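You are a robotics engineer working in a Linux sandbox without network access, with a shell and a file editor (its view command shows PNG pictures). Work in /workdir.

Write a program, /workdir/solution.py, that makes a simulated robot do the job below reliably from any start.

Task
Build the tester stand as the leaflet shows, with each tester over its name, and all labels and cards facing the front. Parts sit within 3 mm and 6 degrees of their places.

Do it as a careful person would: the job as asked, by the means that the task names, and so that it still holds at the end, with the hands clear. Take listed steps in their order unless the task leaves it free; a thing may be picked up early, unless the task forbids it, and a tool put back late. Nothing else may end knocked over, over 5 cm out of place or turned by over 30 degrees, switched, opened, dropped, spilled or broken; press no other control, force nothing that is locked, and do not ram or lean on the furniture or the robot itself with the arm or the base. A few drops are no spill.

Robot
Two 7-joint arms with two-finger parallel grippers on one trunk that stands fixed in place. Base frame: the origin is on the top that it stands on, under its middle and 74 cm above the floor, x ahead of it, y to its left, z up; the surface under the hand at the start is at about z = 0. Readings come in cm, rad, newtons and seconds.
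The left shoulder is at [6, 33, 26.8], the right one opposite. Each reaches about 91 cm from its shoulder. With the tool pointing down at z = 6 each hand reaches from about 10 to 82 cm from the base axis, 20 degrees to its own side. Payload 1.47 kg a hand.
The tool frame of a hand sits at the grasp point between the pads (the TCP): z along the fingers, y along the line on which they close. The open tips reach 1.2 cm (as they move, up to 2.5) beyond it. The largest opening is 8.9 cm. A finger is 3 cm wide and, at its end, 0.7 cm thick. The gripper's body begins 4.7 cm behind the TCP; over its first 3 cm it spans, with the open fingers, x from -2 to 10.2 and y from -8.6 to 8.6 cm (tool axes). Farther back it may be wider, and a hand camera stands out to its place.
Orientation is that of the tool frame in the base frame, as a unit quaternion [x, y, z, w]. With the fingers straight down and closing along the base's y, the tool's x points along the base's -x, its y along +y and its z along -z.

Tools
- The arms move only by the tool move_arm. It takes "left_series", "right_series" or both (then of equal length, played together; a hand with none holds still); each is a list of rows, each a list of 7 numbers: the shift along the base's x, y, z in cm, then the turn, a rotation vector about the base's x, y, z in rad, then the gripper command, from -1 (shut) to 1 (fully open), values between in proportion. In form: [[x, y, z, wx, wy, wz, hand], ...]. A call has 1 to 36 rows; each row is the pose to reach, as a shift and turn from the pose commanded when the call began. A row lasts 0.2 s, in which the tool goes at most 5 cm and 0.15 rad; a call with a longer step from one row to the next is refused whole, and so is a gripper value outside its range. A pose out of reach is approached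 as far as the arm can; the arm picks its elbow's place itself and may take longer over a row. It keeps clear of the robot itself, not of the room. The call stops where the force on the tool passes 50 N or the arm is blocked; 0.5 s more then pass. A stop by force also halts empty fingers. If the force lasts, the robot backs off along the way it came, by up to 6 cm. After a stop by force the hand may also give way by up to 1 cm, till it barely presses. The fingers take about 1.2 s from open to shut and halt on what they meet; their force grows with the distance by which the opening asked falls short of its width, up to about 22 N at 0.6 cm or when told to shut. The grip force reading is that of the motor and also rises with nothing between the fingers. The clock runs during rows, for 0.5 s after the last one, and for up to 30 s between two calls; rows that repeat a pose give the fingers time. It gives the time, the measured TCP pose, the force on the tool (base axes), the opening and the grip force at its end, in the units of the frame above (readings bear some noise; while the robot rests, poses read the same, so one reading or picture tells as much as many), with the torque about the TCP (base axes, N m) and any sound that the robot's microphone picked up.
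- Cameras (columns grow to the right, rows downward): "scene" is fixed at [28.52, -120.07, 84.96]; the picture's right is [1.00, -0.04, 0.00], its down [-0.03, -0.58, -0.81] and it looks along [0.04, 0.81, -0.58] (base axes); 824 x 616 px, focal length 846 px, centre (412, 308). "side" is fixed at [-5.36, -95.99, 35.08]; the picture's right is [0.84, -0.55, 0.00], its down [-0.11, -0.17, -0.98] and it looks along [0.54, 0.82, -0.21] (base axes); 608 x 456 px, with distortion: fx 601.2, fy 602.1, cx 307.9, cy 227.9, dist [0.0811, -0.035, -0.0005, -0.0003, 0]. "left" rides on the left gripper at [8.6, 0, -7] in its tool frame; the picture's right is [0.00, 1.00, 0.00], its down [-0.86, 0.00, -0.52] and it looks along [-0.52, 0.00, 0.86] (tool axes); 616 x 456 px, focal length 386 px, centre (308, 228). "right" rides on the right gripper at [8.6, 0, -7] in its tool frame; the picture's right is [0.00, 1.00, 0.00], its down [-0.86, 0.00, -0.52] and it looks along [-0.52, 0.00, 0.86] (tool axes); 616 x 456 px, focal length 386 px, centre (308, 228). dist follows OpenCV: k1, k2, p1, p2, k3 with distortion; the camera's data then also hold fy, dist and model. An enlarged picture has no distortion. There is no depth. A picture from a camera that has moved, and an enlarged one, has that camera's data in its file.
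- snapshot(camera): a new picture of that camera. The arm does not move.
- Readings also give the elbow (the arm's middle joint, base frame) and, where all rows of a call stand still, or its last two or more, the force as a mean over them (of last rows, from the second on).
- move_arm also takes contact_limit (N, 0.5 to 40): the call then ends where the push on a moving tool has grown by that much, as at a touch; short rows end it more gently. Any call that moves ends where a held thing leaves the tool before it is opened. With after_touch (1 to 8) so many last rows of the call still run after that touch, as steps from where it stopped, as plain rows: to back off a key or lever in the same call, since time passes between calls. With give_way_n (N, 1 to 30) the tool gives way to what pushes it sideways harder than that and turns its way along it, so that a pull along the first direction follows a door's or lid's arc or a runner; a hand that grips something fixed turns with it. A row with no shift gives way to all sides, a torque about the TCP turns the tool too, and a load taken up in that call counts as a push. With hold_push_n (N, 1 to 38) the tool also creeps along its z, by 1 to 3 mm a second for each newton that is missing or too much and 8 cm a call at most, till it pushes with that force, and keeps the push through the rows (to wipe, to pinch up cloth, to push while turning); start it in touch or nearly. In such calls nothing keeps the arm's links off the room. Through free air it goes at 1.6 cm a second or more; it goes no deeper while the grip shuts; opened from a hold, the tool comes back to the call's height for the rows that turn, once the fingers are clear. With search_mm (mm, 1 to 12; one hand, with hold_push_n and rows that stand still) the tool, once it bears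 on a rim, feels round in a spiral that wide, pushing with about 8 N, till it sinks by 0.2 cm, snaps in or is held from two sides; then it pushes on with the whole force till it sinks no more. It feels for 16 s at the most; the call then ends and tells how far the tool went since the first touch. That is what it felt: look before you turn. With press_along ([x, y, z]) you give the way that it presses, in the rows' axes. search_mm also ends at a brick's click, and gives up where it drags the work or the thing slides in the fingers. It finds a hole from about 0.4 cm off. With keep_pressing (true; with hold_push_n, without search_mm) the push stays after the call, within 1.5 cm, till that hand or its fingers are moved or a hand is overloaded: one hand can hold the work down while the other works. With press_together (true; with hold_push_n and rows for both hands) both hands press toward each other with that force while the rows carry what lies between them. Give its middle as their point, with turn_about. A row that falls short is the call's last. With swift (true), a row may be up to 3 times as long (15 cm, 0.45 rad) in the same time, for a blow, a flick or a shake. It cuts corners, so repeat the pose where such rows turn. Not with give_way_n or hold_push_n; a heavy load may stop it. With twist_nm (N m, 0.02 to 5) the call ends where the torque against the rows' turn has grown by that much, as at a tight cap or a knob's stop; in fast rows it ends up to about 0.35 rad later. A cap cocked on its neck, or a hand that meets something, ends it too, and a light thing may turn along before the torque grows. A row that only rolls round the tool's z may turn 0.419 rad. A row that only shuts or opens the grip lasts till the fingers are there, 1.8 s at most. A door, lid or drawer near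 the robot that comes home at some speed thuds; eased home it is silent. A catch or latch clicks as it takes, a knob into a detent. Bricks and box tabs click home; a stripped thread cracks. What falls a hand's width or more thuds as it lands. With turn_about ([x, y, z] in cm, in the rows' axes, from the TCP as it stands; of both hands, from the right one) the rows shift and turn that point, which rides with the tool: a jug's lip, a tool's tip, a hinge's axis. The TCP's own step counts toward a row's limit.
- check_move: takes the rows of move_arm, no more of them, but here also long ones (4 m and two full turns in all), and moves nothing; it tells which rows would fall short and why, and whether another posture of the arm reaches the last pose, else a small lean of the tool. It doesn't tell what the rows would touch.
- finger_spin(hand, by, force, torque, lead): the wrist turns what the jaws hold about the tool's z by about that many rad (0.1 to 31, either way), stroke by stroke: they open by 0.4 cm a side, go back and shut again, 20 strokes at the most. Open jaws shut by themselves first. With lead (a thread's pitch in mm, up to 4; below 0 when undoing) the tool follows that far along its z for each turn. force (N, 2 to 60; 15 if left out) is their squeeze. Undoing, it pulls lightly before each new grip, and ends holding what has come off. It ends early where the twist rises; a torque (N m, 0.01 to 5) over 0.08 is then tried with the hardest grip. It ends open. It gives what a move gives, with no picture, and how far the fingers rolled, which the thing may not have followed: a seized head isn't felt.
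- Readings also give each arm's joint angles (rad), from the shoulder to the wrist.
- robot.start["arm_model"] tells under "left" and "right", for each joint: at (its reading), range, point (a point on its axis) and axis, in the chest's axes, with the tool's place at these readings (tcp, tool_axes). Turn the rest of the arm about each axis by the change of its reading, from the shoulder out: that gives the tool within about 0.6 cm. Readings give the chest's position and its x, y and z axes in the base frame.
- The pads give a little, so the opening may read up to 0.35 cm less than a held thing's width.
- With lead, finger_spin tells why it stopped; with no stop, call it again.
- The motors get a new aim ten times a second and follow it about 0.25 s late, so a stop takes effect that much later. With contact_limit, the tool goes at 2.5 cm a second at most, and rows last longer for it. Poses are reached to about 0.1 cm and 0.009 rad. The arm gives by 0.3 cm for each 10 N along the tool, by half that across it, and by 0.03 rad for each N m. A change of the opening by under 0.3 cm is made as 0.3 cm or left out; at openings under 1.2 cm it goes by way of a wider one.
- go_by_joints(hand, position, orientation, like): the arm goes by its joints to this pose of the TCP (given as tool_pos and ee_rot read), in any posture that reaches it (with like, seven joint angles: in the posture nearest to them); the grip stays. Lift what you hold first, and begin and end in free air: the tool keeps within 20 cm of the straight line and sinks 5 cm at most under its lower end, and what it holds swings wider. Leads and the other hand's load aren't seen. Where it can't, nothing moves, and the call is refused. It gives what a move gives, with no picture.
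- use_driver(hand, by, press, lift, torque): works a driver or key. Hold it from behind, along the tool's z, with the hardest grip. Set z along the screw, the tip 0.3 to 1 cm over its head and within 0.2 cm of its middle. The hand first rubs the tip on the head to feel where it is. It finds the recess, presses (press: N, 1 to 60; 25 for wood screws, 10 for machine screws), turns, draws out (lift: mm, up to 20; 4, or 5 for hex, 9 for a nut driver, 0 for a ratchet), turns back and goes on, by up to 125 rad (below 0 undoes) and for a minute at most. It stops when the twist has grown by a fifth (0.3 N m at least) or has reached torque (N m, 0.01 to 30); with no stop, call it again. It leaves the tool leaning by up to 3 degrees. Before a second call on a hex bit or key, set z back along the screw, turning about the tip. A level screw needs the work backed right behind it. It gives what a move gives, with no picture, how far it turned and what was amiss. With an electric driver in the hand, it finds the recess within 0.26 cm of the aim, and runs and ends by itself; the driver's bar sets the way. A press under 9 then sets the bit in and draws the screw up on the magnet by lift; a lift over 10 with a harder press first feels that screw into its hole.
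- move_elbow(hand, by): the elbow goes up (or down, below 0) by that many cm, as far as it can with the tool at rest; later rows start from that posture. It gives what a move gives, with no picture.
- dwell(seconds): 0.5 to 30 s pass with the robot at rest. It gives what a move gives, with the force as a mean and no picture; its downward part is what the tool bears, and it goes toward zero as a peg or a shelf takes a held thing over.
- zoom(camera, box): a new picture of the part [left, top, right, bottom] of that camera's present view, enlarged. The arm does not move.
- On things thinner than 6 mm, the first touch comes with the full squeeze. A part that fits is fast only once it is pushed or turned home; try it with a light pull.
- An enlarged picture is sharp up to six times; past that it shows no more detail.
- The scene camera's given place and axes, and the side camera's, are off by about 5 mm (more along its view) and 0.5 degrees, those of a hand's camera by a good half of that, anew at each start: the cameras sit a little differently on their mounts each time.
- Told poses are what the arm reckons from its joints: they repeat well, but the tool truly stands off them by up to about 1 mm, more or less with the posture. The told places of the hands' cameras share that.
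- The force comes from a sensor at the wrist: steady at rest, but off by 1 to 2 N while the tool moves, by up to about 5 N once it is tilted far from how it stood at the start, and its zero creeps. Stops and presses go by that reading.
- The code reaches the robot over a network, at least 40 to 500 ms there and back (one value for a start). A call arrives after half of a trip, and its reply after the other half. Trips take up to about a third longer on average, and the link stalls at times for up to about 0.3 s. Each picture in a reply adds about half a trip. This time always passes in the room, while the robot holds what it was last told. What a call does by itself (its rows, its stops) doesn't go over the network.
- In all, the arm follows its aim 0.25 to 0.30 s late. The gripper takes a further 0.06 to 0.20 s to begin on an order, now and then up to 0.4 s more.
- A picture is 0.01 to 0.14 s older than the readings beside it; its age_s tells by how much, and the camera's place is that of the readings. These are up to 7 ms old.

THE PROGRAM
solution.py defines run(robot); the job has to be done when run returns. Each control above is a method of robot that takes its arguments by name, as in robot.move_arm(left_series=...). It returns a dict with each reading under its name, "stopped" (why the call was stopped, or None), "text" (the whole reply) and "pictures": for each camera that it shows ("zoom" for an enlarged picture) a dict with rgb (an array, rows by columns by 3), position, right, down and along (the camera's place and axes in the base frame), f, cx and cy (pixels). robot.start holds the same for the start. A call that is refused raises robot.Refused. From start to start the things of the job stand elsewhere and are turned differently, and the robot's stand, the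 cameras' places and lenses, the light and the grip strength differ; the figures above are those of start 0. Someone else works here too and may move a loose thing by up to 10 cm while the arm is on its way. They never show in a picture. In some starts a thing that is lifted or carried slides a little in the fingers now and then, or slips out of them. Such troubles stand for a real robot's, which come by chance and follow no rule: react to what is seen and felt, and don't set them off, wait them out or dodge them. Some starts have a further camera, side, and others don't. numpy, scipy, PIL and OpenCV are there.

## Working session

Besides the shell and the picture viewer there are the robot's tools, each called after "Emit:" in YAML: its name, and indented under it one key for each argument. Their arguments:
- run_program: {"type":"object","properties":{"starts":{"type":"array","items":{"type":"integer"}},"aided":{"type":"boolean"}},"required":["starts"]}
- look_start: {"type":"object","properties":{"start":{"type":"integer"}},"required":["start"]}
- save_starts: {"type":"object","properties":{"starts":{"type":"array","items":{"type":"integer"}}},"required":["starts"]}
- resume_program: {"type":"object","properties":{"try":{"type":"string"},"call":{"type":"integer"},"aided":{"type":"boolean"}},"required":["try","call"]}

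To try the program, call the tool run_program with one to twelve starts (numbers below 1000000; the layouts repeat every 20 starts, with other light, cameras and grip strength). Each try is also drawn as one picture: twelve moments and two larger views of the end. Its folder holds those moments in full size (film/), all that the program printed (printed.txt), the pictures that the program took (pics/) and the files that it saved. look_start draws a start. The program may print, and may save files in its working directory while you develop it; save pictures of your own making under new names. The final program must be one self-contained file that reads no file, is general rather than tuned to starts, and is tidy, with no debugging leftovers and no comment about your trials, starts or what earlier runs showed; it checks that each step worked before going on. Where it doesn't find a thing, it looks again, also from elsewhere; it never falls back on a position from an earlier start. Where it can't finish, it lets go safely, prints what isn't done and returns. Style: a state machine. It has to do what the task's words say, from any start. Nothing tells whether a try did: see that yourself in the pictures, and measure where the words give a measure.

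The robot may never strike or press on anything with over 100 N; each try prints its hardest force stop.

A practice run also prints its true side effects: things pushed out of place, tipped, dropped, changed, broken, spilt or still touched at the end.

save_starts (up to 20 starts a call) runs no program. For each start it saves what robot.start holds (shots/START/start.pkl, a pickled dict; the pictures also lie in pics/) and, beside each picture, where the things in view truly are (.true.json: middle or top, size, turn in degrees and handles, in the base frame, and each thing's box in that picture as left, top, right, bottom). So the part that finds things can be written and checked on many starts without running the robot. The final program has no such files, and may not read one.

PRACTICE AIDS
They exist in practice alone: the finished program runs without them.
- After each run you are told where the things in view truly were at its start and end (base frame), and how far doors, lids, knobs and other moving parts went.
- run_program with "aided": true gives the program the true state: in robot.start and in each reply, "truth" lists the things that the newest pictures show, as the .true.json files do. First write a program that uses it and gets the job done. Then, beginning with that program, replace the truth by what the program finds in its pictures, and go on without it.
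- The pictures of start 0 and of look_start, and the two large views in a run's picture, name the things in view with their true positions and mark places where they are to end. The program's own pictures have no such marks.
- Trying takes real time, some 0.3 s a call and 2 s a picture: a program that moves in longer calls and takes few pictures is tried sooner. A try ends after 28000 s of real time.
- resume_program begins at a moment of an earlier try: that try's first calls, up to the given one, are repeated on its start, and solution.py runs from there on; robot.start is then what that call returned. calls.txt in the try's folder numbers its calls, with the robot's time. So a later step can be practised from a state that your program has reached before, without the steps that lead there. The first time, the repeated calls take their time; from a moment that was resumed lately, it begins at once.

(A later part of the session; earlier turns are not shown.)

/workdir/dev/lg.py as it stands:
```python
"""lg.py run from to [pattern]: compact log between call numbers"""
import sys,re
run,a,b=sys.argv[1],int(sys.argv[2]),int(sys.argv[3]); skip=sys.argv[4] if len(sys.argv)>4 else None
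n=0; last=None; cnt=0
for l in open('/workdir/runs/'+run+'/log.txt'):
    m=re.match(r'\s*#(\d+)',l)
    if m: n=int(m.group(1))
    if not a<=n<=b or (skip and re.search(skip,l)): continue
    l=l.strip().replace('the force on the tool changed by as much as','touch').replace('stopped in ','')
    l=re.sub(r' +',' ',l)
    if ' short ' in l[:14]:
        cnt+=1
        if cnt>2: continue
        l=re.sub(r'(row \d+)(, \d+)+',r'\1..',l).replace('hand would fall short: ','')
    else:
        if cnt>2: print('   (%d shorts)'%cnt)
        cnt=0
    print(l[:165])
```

```bash
cd /workdir; for s in 8 10 11 12; do echo == $s; grep -v "Trouble: the .* injected" runs/031_start$s/sum.txt | cut -c1-130 | head -24; done; python3 dev/lg.py 031_start12 420 484 "XXX" | cut -c1-150
```

```text
== 8
#96 plan right post [30.4, 24.8, 5.8] yaw -88.0 tilt 0 Grasp left final
#109 DROP right post carry
#152 plan right post [36.6, 5.7, 3.1] yaw -105.0 tilt 90 Grasp right final
#222 plan left post [30.1, 37.7, 5.8] yaw -88.0 tilt 0 Grasp left final
#232 DROP left post lift
#235 Trouble: the left post did not come up.
#270 plan left post [30.1, 37.8, 5.8] yaw -90.0 tilt 0 Grasp left final
#338 plan header card [37.0, 31.4, 9.3] yaw -88.0 tilt 0 Grasp left final
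#413 plan plinth [26.6, -14.3, 2.2] yaw -113.0 tilt 0 Grasp left final
#425 DROP plinth carry
#467 plan plinth [26.6, -14.3, 2.2] yaw -115.0 tilt 0 Grasp left final
#536 plan night lotion [32.4, -26.4, 5.9] yaw -43.0 tilt 0 Grasp right to [27.54 -7.38  0.  ] y-90.0 t0.0
#568 plan night lotion [27.5, -7.4, 5.3] yaw -88.0 tilt 0 Grasp left final
#580 DROP night lotion carry
#644 plan foot talc [32.4, -14.8, 4.8] yaw -91.0 tilt 0 Grasp left final
#655 DROP foot talc lift
#659 Trouble: the foot talc did not come up.
#706 plan foot talc [32.7, -14.7, 4.8] yaw -102.0 tilt 0 Grasp left final
#780 plan hand lotion [26.2, -24.8, 5.4] yaw 78.0 tilt 0 Grasp right final
#792 DROP hand lotion carry
#852 plan hand lotion [20.5, 7.4, 1.1] yaw -94.0 tilt 91 Grasp right to [ 23.04 -16.38   0.6 ] y-135.0 t0.0
#883 plan hand lotion [23.0, -16.4, 5.4] yaw -136.0 tilt 0 Grasp right final
#939 ALL DONE
== 10
#93 plan right post [30.7, 13.2, 5.8] yaw -89.0 tilt 0 Grasp left final
#106 DROP right post carry
#138 Trouble: no hand can take the right post.
#152 Trouble: no hand can take the right post.
#152 GIVE UP right post [36.0, -1.5, 0.8] yaw -80.0 tilt 90
== 11
#97 plan right post [26.0, 15.0, 5.8] yaw -90.0 tilt 0 Grasp right final
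#110 DROP right post carry
#150 plan right post [27.5, -12.7, 3.1] yaw 6.0 tilt 90 Grasp right to [ 33.96 -14.7    0.  ] y-135.0 t0.0
#177 plan right post [33.9, -14.7, 5.0] yaw 45.0 tilt 0 Grasp left final
#200 plan right post [33.9, -14.7, 5.0] yaw 45.0 tilt 0 Grasp left final
#266 plan left post [26.0, 28.0, 5.8] yaw -90.0 tilt 0 Grasp right final
#279 DROP left post carry
#330 plan left post [25.5, 1.7, 3.2] yaw -170.0 tilt 90 Grasp right to [33.96 -1.2   0.  ] y-180.0 t0.0
#354 Trouble: the right hand was stopped on its way: fell short.
#365 plan left post [34.0, -1.2, 5.0] yaw 0.0 tilt 180 Grasp left final
#433 plan header card [32.7, 21.5, 9.3] yaw -90.0 tilt 0 Grasp right final
#528 plan plinth [23.8, -23.0, 2.2] yaw -56.0 tilt 0 Grasp left final
#553 plan plinth [23.8, -23.0, 2.2] yaw -56.0 tilt 0 Grasp left final
#565 DROP plinth carry
#653 Trouble: it is not clear how the plinth lies.
#679 Trouble: it is not clear how the plinth lies.
#705 Trouble: it is not clear how the plinth lies.
#732 Trouble: it is not clear how the plinth lies.
#758 Trouble: it is not clear how the plinth lies.
#784 Trouble: it is not clear how the plinth lies.
#810 Trouble: it is not clear how the plinth lies.
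#836 Trouble: it is not clear how the plinth lies.
#836 GIVE UP plinth [25.4, -17.6, 2.9] yaw 111.0 tilt 90
== 12
#96 plan right post [31.0, 15.0, 5.8] yaw -90.0 tilt 0 Grasp left final
#109 DROP right post carry
#149 plan right post [33.7, -9.0, 3.2] yaw -135.0 tilt 90 Grasp left to [ 37.43 -15.89   0.  ] y-180.0 t0.0
#180 plan right post [37.4, -15.9, 5.0] yaw 2.0 tilt 0 Grasp left final
#241 plan left post [31.0, 28.0, 5.8] yaw -90.0 tilt 0 Grasp left final
#254 DROP left post carry
#289 plan left post [31.0, 28.0, 5.8] yaw -90.0 tilt 0 Grasp left final
#353 plan header card [37.7, 21.5, 9.3] yaw -90.0 tilt 0 Grasp left final
#453 plan plinth [29.1, -22.8, 2.2] yaw 5.0 tilt 0 Grasp left to [ 19.43 -15.89   0.  ] y-90.0 t0.0
#460 Trouble: the fingers met something at the plinth.
#479 Trouble: no hand can take the plinth.
#484 Trouble: no hand can take the plinth.
#484 GIVE UP plinth [27.9, -25.5, 2.2] yaw 2.0 tilt 0
#421 measure_load header card left -> True [35.76 -2.72 11.18] y-88.5 t0.3 err [0. 0.07 0.08] dyaw -0.5 sup [0.89, 1.0, 0.95, 0.83, 0.95, 0.95, 0.99, 
#421 measure_load stand left -> True [31.63 -2.85 0.03] y-88.8 t0.1 err [-0.07 0.06 0.03] dyaw 0.2 sup [0.98, 0.0, 1.0, 0.96, 1.0, 0.88, 0.94, 0.88, 1
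#421 measure_load right post left -> True [ 36.05 -11.93 0.44] y91.9 t0.1 err [-0.06 -0.03 0.04] dyaw 178.9 sup [0.8, 0.0, 0.96, 0.72, 0.0, 0.94, 0.0,
#421 measure_load left post left -> True [35.64 6.44 0.37] y-89.1 t0.1 err [-0.06 0.05 -0.03] dyaw -1.1 sup [0.78, 0.96, 0.0, 0.81, 0.99, 0.0, 0.0, 0.
miss 0.096 held-nominal [-0.02 -0.05 -0.06 0.04 -0.34 0.13]
#428 t=638 rt=459 INSERT header card
#429 move_arm left [35.89, -2.77, 17.92] F [0.2, -0.2, -0.2] w 0.29
#430 move_arm left [35.91, -2.79, 17.82] F [0.1, 0.0, 0.3] w 0.29 row 4 (left hand): touch w
left -0.01
#430 t=648 rt=465 RELEASE header card
#432 move_arm left [35.9, -2.76, 24.44] F [0.3, 0.1, 0.1] w 1.27
#432 t=652 rt=468 VERIFY header card
#441 measure_seated header card -> True [35.85 -2.78 2.44] y-89.0 t0.1 err [-0.04 0.02 0.04] dyaw 0.0 sup [0.98, 1.0, 0.97, 0.85, 1.0, 0.99]
#441 measure_seated stand -> False [31.63 -2.85 0.03] y-88.8 t0.1 err [-0.07 0.06 0.03] dyaw 0.2 sup [0.97, 0.87, 0.96, 0.99, 0.96, 0.96]
on stand [ 0.03 -0.01 0.01 -0.14 0.02 -0.17]
#441 t=656 rt=472 CHOOSE header card
#441 t=656 rt=472 LOCATE plinth
#447 track plinth right -> True [ 29.08 -22.89 0.64] y4.7 t0.0 err [-0.02 -0.09 0.04] dyaw -0.3 sup [0.99]
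#447 t=668 rt=477 MAKE_PLAN plinth
plan left cost 3.3 w 4.4 yaw -175>90 lean -0 relay [ 19.43 -15.89 0. ] y-90.0 t0.0
*** plan plinth [29.1, -22.8, 2.2] yaw 5.0 tilt 0 Grasp left to [ 19.43 -15.89 0. ] y-90.0 t0.0
#453 t=672 rt=491 APPROACH plinth
#457 track plinth left -> True [ 29.11 -22.76 0.65] y4.8 t0.0 err [0.01 0.04 0.05] dyaw -0.2 sup [1.0]
#458 t=688 rt=495 TAKE plinth
#460 move_arm left [29.15, -22.8, 5.82] F [0.7, 0.8, 2.1] w 6.17 row 21 (left hand): touch
TROUBLE the fingers met something at the plinth
#460 t=694 rt=497 RECOVER plinth
#461 move_arm left [29.07, -22.72, 21.98] F [0.3, 0.1, 0.0] w 6.17
#461 t=702 rt=499 CHOOSE plinth
#461 t=702 rt=499 LOCATE plinth
#466 track plinth right -> False [ 29.11 -22.76 0.65] y4.8 t0.0 err [1.21 2.74 0.05] dyaw 2.8 sup [0.1]
#477 search plinth -> True [ 27.9 -25.67 0.62] y1.7 t0.1 err [-0. -0.17 0.02] dyaw -0.3 sup 0.97 cpu 1
#477 t=733 rt=514 MAKE_PLAN plinth
TROUBLE no hand can take the plinth
#479 t=738 rt=537 RECOVER plinth
#479 t=738 rt=537 CHOOSE plinth
#479 t=738 rt=537 LOCATE plinth
#482 track plinth right -> True [ 27.88 -25.67 0.64] y1.8 t0.0 err [-0.02 -0.17 0.04] dyaw -0.2 sup [1.0]
#482 t=764 rt=544 MAKE_PLAN plinth
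TROUBLE no hand can take the plinth
#484 t=767 rt=567 RECOVER plinth
*** GIVE UP plinth [27.9, -25.5, 2.2] yaw 2.0 tilt 0
END cpu 155 rss 388 MB
```

```bash
cd /workdir; wc -l src/*; cat src/a_geometry.py src/b_shapes.py
```

```text
    98 src/a_geometry.py
   273 src/b_shapes.py
   212 src/d_fit.py
   343 src/e_parts.py
   191 src/f_robot.py
   176 src/g_find.py
   332 src/h_plan.py
   102 src/i_move.py
   308 src/j_eyes.py
   333 src/k_job.py
  2368 total
import collections
import contextlib
import functools
import itertools
from dataclasses import dataclass

import cv2
import numpy as np
from scipy.spatial.transform import Rotation

EX, EY, EZ = np.eye(3)
AXES = (EZ, -EZ, EX, -EX, EY, -EY)


# ---------------------------------------------------------------- rigid motions
# A pose is a 4 x 4 matrix in cm; angles are in degrees unless named otherwise.

def pose(at=(0, 0, 0), turn=None):
    T = np.eye(4)
    T[:3, 3] = at
    if turn is not None:
        T[:3, :3] = turn
    return T


def shift(x=0.0, y=0.0, z=0.0):
    return pose((x, y, z))


def spin(axis, degrees):
    return pose(turn=Rotation.from_rotvec(np.radians(degrees) * np.asarray(axis, float)).as_matrix())


def twist(x):
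    """The pose for a shift and a rotation vector (rad)."""
    return pose(x[:3], Rotation.from_rotvec(x[3:]).as_matrix())


def inverse(T):
    return pose(-T[:3, :3].T @ T[:3, 3], T[:3, :3].T)


def carry(T, points):
    return np.asarray(points, float) @ T[:3, :3].T + T[:3, 3]


def step_between(A, B):
    """Shift and rotation vector (rad), in base axes, that lead from pose A to pose B."""
    return np.r_[B[:3, 3] - A[:3, 3], Rotation.from_matrix(B[:3, :3] @ A[:3, :3].T).as_rotvec()]


def stepped(A, step):
    return pose(A[:3, 3] + step[:3], Rotation.from_rotvec(step[3:]).as_matrix() @ A[:3, :3])


def apart(A, B):
    """Distance and angle between two poses."""
    step = step_between(A, B)
    return np.linalg.norm(step[:3]), np.degrees(np.linalg.norm(step[3:]))


def raised(T, dz):
    return shift(z=dz) @ T


def heading(T):
    return np.degrees(np.arctan2(T[1, 0], T[0, 0]))


def turned(T, point, degrees):
    """A pose turned about the vertical through a point."""
    return pose(point) @ spin(EZ, degrees) @ pose(-np.asarray(point)) @ T


def uppermost(T):
    """The direction, along one of a pose's own axes, that points up most nearly."""
    return max(AXES, key=lambda axis: axis @ T[2, :3])


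def tilt(T):
    return np.degrees(np.arccos(np.clip(T[2, 2], -1, 1)))


def turn_onto(a, b):
    """The least turn that takes one direction to another."""
    return pose(turn=Rotation.align_vectors([b], [a])[0].as_matrix())


def levelled(T, z):
    return pose((T[0, 3], T[1, 3], z)) @ spin(EZ, heading(T))


def unit(v):
    return v / np.maximum(np.linalg.norm(v, axis=-1, keepdims=True), 1e-9)


def dot(a, b):
    return np.sum(a * b, axis=-1)


# ---------------------------------------------------------------- shapes
# A shape's frame lies in the middle of its foot: x to the right as seen from the front,
# y to the back, z up.

EDGE_PITCH = 0.25


def oval(a, b, power, angles):
    c, s = np.cos(angles), np.sin(angles)
    r = (np.abs(c) ** power + np.abs(s) ** power) ** (-1 / power)
    return np.stack([a * r * c, b * r * s], axis=-1)


def box_span(start, ray, low, high):
    """Where the lines start + t * ray enter and leave a box."""
    ray = np.where(np.abs(ray) < 1e-9, 1e-9, ray)
    t0, t1 = (low - start) / ray, (high - start) / ray
    return np.minimum(t0, t1).max(axis=-1), np.maximum(t0, t1).min(axis=-1)


def box_distance(points, low, high):
    beyond = np.maximum(low - points, points - high)
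    return np.linalg.norm(np.maximum(beyond, 0), axis=-1) + np.minimum(beyond.max(axis=-1), 0)


def box_corners(low, high):
    return np.array(list(itertools.product(*zip(low, high))))


def box_skin(low, high, pitch):
    """Points on the faces of a box."""
    lines = [np.linspace(a, b, int(np.ceil(abs(b - a) / pitch)) + 1) for a, b in zip(low, high)]
    grid = np.stack(np.meshgrid(*lines, indexing="ij"), axis=-1)
    outer = np.ones(grid.shape[:3], bool)
    outer[1:-1, 1:-1, 1:-1] = False
    return grid[outer]


class Blocks:
    """A shape made of boxes with rounded edges and of holes with chamfered mouths."""

    def __init__(self):
        self.boxes = []
        self.edges = np.zeros((0, 15))

    def add_edge(self, points, tangent, normal_a, normal_b, radius=0.0, weight=1.0, detail=0.0):
        """An edge between two faces. One of a hole has a detail: the width it takes to tell it."""
        columns = [np.broadcast_to(v, points.shape) for v in (points, tangent, normal_a, normal_b)]
        extras = np.broadcast_to([radius, weight, detail], (len(points), 3))
        self.edges = np.vstack([self.edges, np.hstack(columns + [extras])])

    def add_line(self, a, b, normal_a, normal_b, radius=0.0, weight=1.0, detail=0.0):
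        length = np.linalg.norm(b - a)
        count = max(2, int(length / EDGE_PITCH + 0.5))
        trim = min(0.3 * length, 0.08 + radius)
        along = np.linspace(trim, length - trim, count)[:, None]
        self.add_edge(a + along * unit(b - a), unit(b - a), normal_a, normal_b, radius, weight, detail)

    def add_box(self, size, at=(0, 0, 0), radius=0.0, weight=1.0, foot_weight=0.3):
        half = np.array(size) / 2
        middle = np.array(at) + EZ * half[2]
        self.boxes.append((middle - half, middle + half))
        axes = np.eye(3)
        for i, j, k in ((0, 1, 2), (1, 0, 2), (2, 0, 1)):
            for sj, sk in itertools.product((-1, 1), repeat=2):
                centre = middle + sj * half[j] * axes[j] + sk * half[k] * axes[k]
                share = foot_weight if k == 2 and sk < 0 else 1.0
                self.add_line(centre - half[i] * axes[i], centre + half[i] * axes[i],
                              sj * axes[j], sk * axes[k], radius, weight * share)
        return self

    def add_square_hole(self, at, size, chamfer):
        half = np.array(size) / 2
        for (i, out), side in itertools.product(((0, EX), (1, EY)), (-1, 1)):
            along, slope = np.cross(EZ, out), unit(EZ - side * out)
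            for grow, depth, other, detail in ((chamfer, 0, EZ, chamfer), (0, chamfer, -side * out, 1.0)):
                centre = np.array(at) + side * out * (half[i] + grow) - EZ * depth
                reach = along * (half[1 - i] + grow)
                self.add_line(centre - reach, centre + reach, slope, other, detail=detail)
        return self

    def add_oval_hole(self, at, size, power, chamfer):
        angles = np.linspace(0, 2 * np.pi, 48, endpoint=False)
        ring = np.c_[oval(size[0] / 2, size[1] / 2, power, angles), np.zeros(len(angles))]
        tangent = unit(np.roll(ring, -1, 0) - np.roll(ring, 1, 0))
        out = np.cross(tangent, EZ)
        self.add_edge(ring + at + chamfer * out, tangent, unit(EZ - out), EZ, detail=chamfer)
        self.add_edge(ring + at - chamfer * EZ, tangent, unit(EZ - out), -out, detail=1.0)
        return self

    @property
    def bounds(self):
        return np.min([b[0] for b in self.boxes], 0), np.max([b[1] for b in self.boxes], 0)

    def contour(self, eye, focal):
        """Points of the edges seen from the eye, the direction across each, and their weights."""
        points, tangent, a, b = (self.edges[:, i:i + 3] for i in (0, 3, 6, 9))
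        radius, weight, detail = self.edges[:, 12:13], self.edges[:, 13], self.edges[:, 14]
        ray = unit(eye - points)
        sees_a, sees_b = dot(a, ray) > 0, dot(b, ray) > 0
        across = unit(np.cross(ray, tangent))
        across *= np.where(dot(across, a + b) < 0, -1, 1)[:, None]
        inner = sees_a & sees_b
        points = points + radius * (np.where(inner[:, None], unit(a + b), across) - a - b)
        weight = weight * np.where(inner & (radius[:, 0] > 0), 0.3, 1.0) * np.sqrt(1 - dot(ray, tangent) ** 2)
        keep = (sees_a | sees_b) & (np.abs(dot(ray, tangent)) < 0.985)
        resolved = detail * focal > 3 * np.linalg.norm(eye - points, axis=1)
        keep &= np.where(detail > 0, resolved | ~inner, ~self.hides(points, eye, -0.02 - 0.3 * radius.max()))
        return points[keep], across[keep], weight[keep]

    def hides(self, points, eye, margin):
        hidden = np.zeros(len(points), bool)
        for low, high in self.boxes:
            enter, leave = box_span(points, eye - points, low - margin, high + margin)
            hidden |= (enter < leave) & (leave > 0) & (enter < 1)
        return hidden

    def distance(self, points):
        return np.min([box_distance(points, low, high) for low, high in self.boxes], axis=0)

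    def hull(self):
        return np.vstack([box_skin(low, high, 1.0) for low, high in self.boxes])

    def surface(self, eye):
        """Points that lie well within the shape's outline."""
        low, high = self.boxes[0]
        return low + (high - low) * np.array(list(itertools.product((0.12, 0.37, 0.63, 0.88), (0.15, 0.85), (0.55, 0.85))))

    def face_depth(self, x, z):
        return np.full_like(x, self.bounds[1][1])


class Bottle:
    """A shape with oval sections, given as rows of height, half width and half depth."""

    def __init__(self, sections, power, cap_from, cap_power):
        self.sections = np.array(sections, float)
        self.power, self.cap_from, self.cap_power = power, cap_from, cap_power
        top = self.sections[-1, 0]
        corner = np.array([*self.sections[:, 1:].max(axis=0), top])
        self.bounds = corner * [-1, -1, 0], corner
        self.boxes = [self.bounds]
        run = np.r_[0, np.cumsum(np.linalg.norm(np.diff(self.sections, axis=0), axis=1))]
        stops = np.linspace(0, run[-1], int(top / 0.1))
        z, a, b = (np.interp(stops, run, column)[:, None] for column in self.sections.T)
        angles = np.linspace(0, 2 * np.pi, 64, endpoint=False)
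        rings = oval(a, b, self.power_at(z), angles)
        self.skin = np.dstack([rings, np.broadcast_to(z, rings.shape[:2])])
        around = np.roll(self.skin, -1, 1) - np.roll(self.skin, 1, 1)
        self.normals = unit(np.cross(around, np.gradient(self.skin, axis=0)))
        self.normals[0], self.normals[-1] = -EZ, EZ
        a, b = self.half_widths(cap_from)
        self.seam = np.c_[oval(a, b, self.power_at(cap_from), angles[::2]), np.full(32, cap_from)]

    def power_at(self, z):
        return np.interp(z, [self.cap_from - 1, self.cap_from], [self.power, self.cap_power])

    def half_widths(self, z):
        return (np.interp(z, self.sections[:, 0], self.sections[:, i]) for i in (1, 2))

    def contour(self, eye, focal):
        facing = dot(self.normals, unit(eye - self.skin))
        points, across, weights = [], [], []
        for axis, weight in ((0, 0.7), (1, 0.4)):
            ahead = [np.roll(v, -1, axis) for v in (facing, self.skin, self.normals)]
            turns = facing * ahead[0] < 0
            turns[-1] &= axis == 1
            share = (facing[turns] / (facing[turns] - ahead[0][turns]))[:, None]
            points.append(self.skin[turns] * (1 - share) + ahead[1][turns] * share)
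            across.append(unit(self.normals[turns] * (1 - share) + ahead[2][turns] * share))
            weights.append(np.full(len(share), weight))
        tangent, ray = unit(np.roll(self.seam, -1, 0) - np.roll(self.seam, 1, 0)), unit(eye - self.seam)
        front = dot(np.cross(tangent, EZ), ray) > 0.15
        points.append(self.seam[front])
        across.append(unit(np.cross(ray, tangent))[front])
        weights.append(np.ones(front.sum()))
        points, across, weights = (np.concatenate(v) for v in (points, across, weights))
        keep = ~self.hides(points, eye, -0.05)
        return points[keep], across[keep], weights[keep]

    def hides(self, points, eye, margin):
        low, high = self.bounds
        enter, leave = box_span(points, eye - points, low - margin, high + margin)
        enter = np.maximum(enter, 0)
        hidden = enter < leave
        t = np.linspace(enter[hidden], leave[hidden], 24)[..., None]
        x, y, z = np.moveaxis(points[hidden] + t * (eye - points[hidden]), -1, 0)
        a, b = (np.maximum(w + margin, 1e-3) for w in self.half_widths(z))
        power = self.power_at(z)
        hidden[hidden] = (np.abs(x / a) ** power + np.abs(y / b) ** power < 1).any(axis=0)
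        return hidden

    def distance(self, points):
        x, y, z = np.moveaxis(points, -1, 0)
        a, b = self.half_widths(np.clip(z, 0.3, self.bounds[1][2] - 0.3))
        power = self.power_at(z)
        level = np.maximum((np.abs(x / a) ** power + np.abs(y / b) ** power) ** (1 / power), 1e-6)
        beyond = np.stack([0.9 * np.hypot(x, y) * (1 - 1 / level), np.maximum(-z, z - self.bounds[1][2])])
        return np.linalg.norm(np.maximum(beyond, 0), axis=0) + np.minimum(beyond.max(axis=0), 0)

    def hull(self):
        return np.vstack([self.skin[:-1:8, ::4].reshape(-1, 3), self.skin[-1, ::4]])

    def surface(self, eye):
        points, normals = (v[4::6, ::5].reshape(-1, 3) for v in (self.skin, self.normals))
        points = points[dot(normals, unit(eye - points)) > 0.35]
        return points[~self.hides(points, eye, -0.05)]

    def face_depth(self, x, z):
        a, b = self.half_widths(z)
        return b * np.maximum(1 - np.abs(x / a) ** self.power, 0) ** (1 / self.power)


OPEN = 8.9
WRIST = 24.7
CAMERA_BOXES = [((3.5, -0.6, -12.8), (8.2, 0.6, -9.0)), ((8.4, -1.2, -7.1), (9.9, 1.2, -6.5)),
                ((7.5, -1.2, -7.8), (10.3, 1.2, -7.1)), ((7.5, -1.2, -9.9), (10.7, 1.2, -7.8))]


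def finger_tip(width):
    """How far the finger tips reach beyond the TCP at an opening."""
    return np.sqrt(5.5 ** 2 - (width / 2 - 0.82) ** 2) - 3.0


@functools.lru_cache(maxsize=None)
def gripper_boxes(width):
    """The gripper as boxes in its tool frame, the two fingers first."""
    tip, half = finger_tip(width), width / 2
    boxes = [((-1.5, half, tip - 4.1), (1.5, half + 0.65, tip)),
             ((-0.8, half, tip - 4.1), (0.8, half + 1.3, tip - 0.8)),
             ((-1.4, half, -4.8), (1.4, half + 1.6, tip - 4.1))]
    joint, elbow = np.array([0, half + 1.2, tip - 4.6]), np.array([0, 4.55 + 0.42 * width, tip - 6.7 - 0.17 * width])
    for a, b in ((joint, elbow), (elbow, np.array([0, 4.0, -8.5]))):
        boxes += [(middle - (0.75, 0.55, 0.55), middle + (0.75, 0.55, 0.55)) for middle in np.linspace(a, b, 6)]
    boxes = [box for low, high in boxes
             for box in ((low, high), ((low[0], -high[1], low[2]), (high[0], -low[1], high[2])))]
    boxes += [((-2.0, -5.1, -8.2), (3.0, 5.1, -4.7)), ((-2.6, -3.5, -8.2), (3.3, 3.5, -6.5)),
              ((-2.8, -5.1, -15.0), (3.2, 5.1, -8.2)), ((-3.7, -3.7, -26.0), (3.7, 3.7, -8.2)),
              ((-5.5, -1.7, -11.9), (-3.2, 1.7, -8.2)), *CAMERA_BOXES]
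    return [(np.array(low), np.array(high)) for low, high in boxes]


@functools.lru_cache(maxsize=None)
def gripper_skin(width, pitch=0.7):
    return np.vstack([box_skin(low, high, pitch) for low, high in gripper_boxes(width)])


def wrist_skin():
    """Points around all that the wrist's side joint may take up, whichever way it is turned."""
    ring = oval(12.5, 12.5, 2, np.arange(24) * np.pi / 12)
    return np.vstack([np.c_[ring * share, np.full(24, z - WRIST)] for share, z in ((1, -3), (1, 3), (0.7, 5))])


class Arm:
    """The links of an arm, as a string of balls through the given points."""

    RADIUS = 7.0

    def __init__(self, joints):
        self.balls = np.vstack([np.linspace(a, b, 8) for a, b in itertools.pairwise(joints)])

    def hides(self, points, eye, margin):
        rays, balls = points - eye, self.balls - eye
        along = np.clip(balls @ rays.T / dot(rays, rays), 0, 1)
        return (np.linalg.norm(balls[:, None] - along[..., None] * rays, axis=-1) < self.RADIUS + margin).any(axis=0)


def gripper_shape(width, with_camera):
    shape = Blocks()
    shape.boxes = gripper_boxes(round(width, 1))[:None if with_camera else -len(CAMERA_BOXES)]
    return shape
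```

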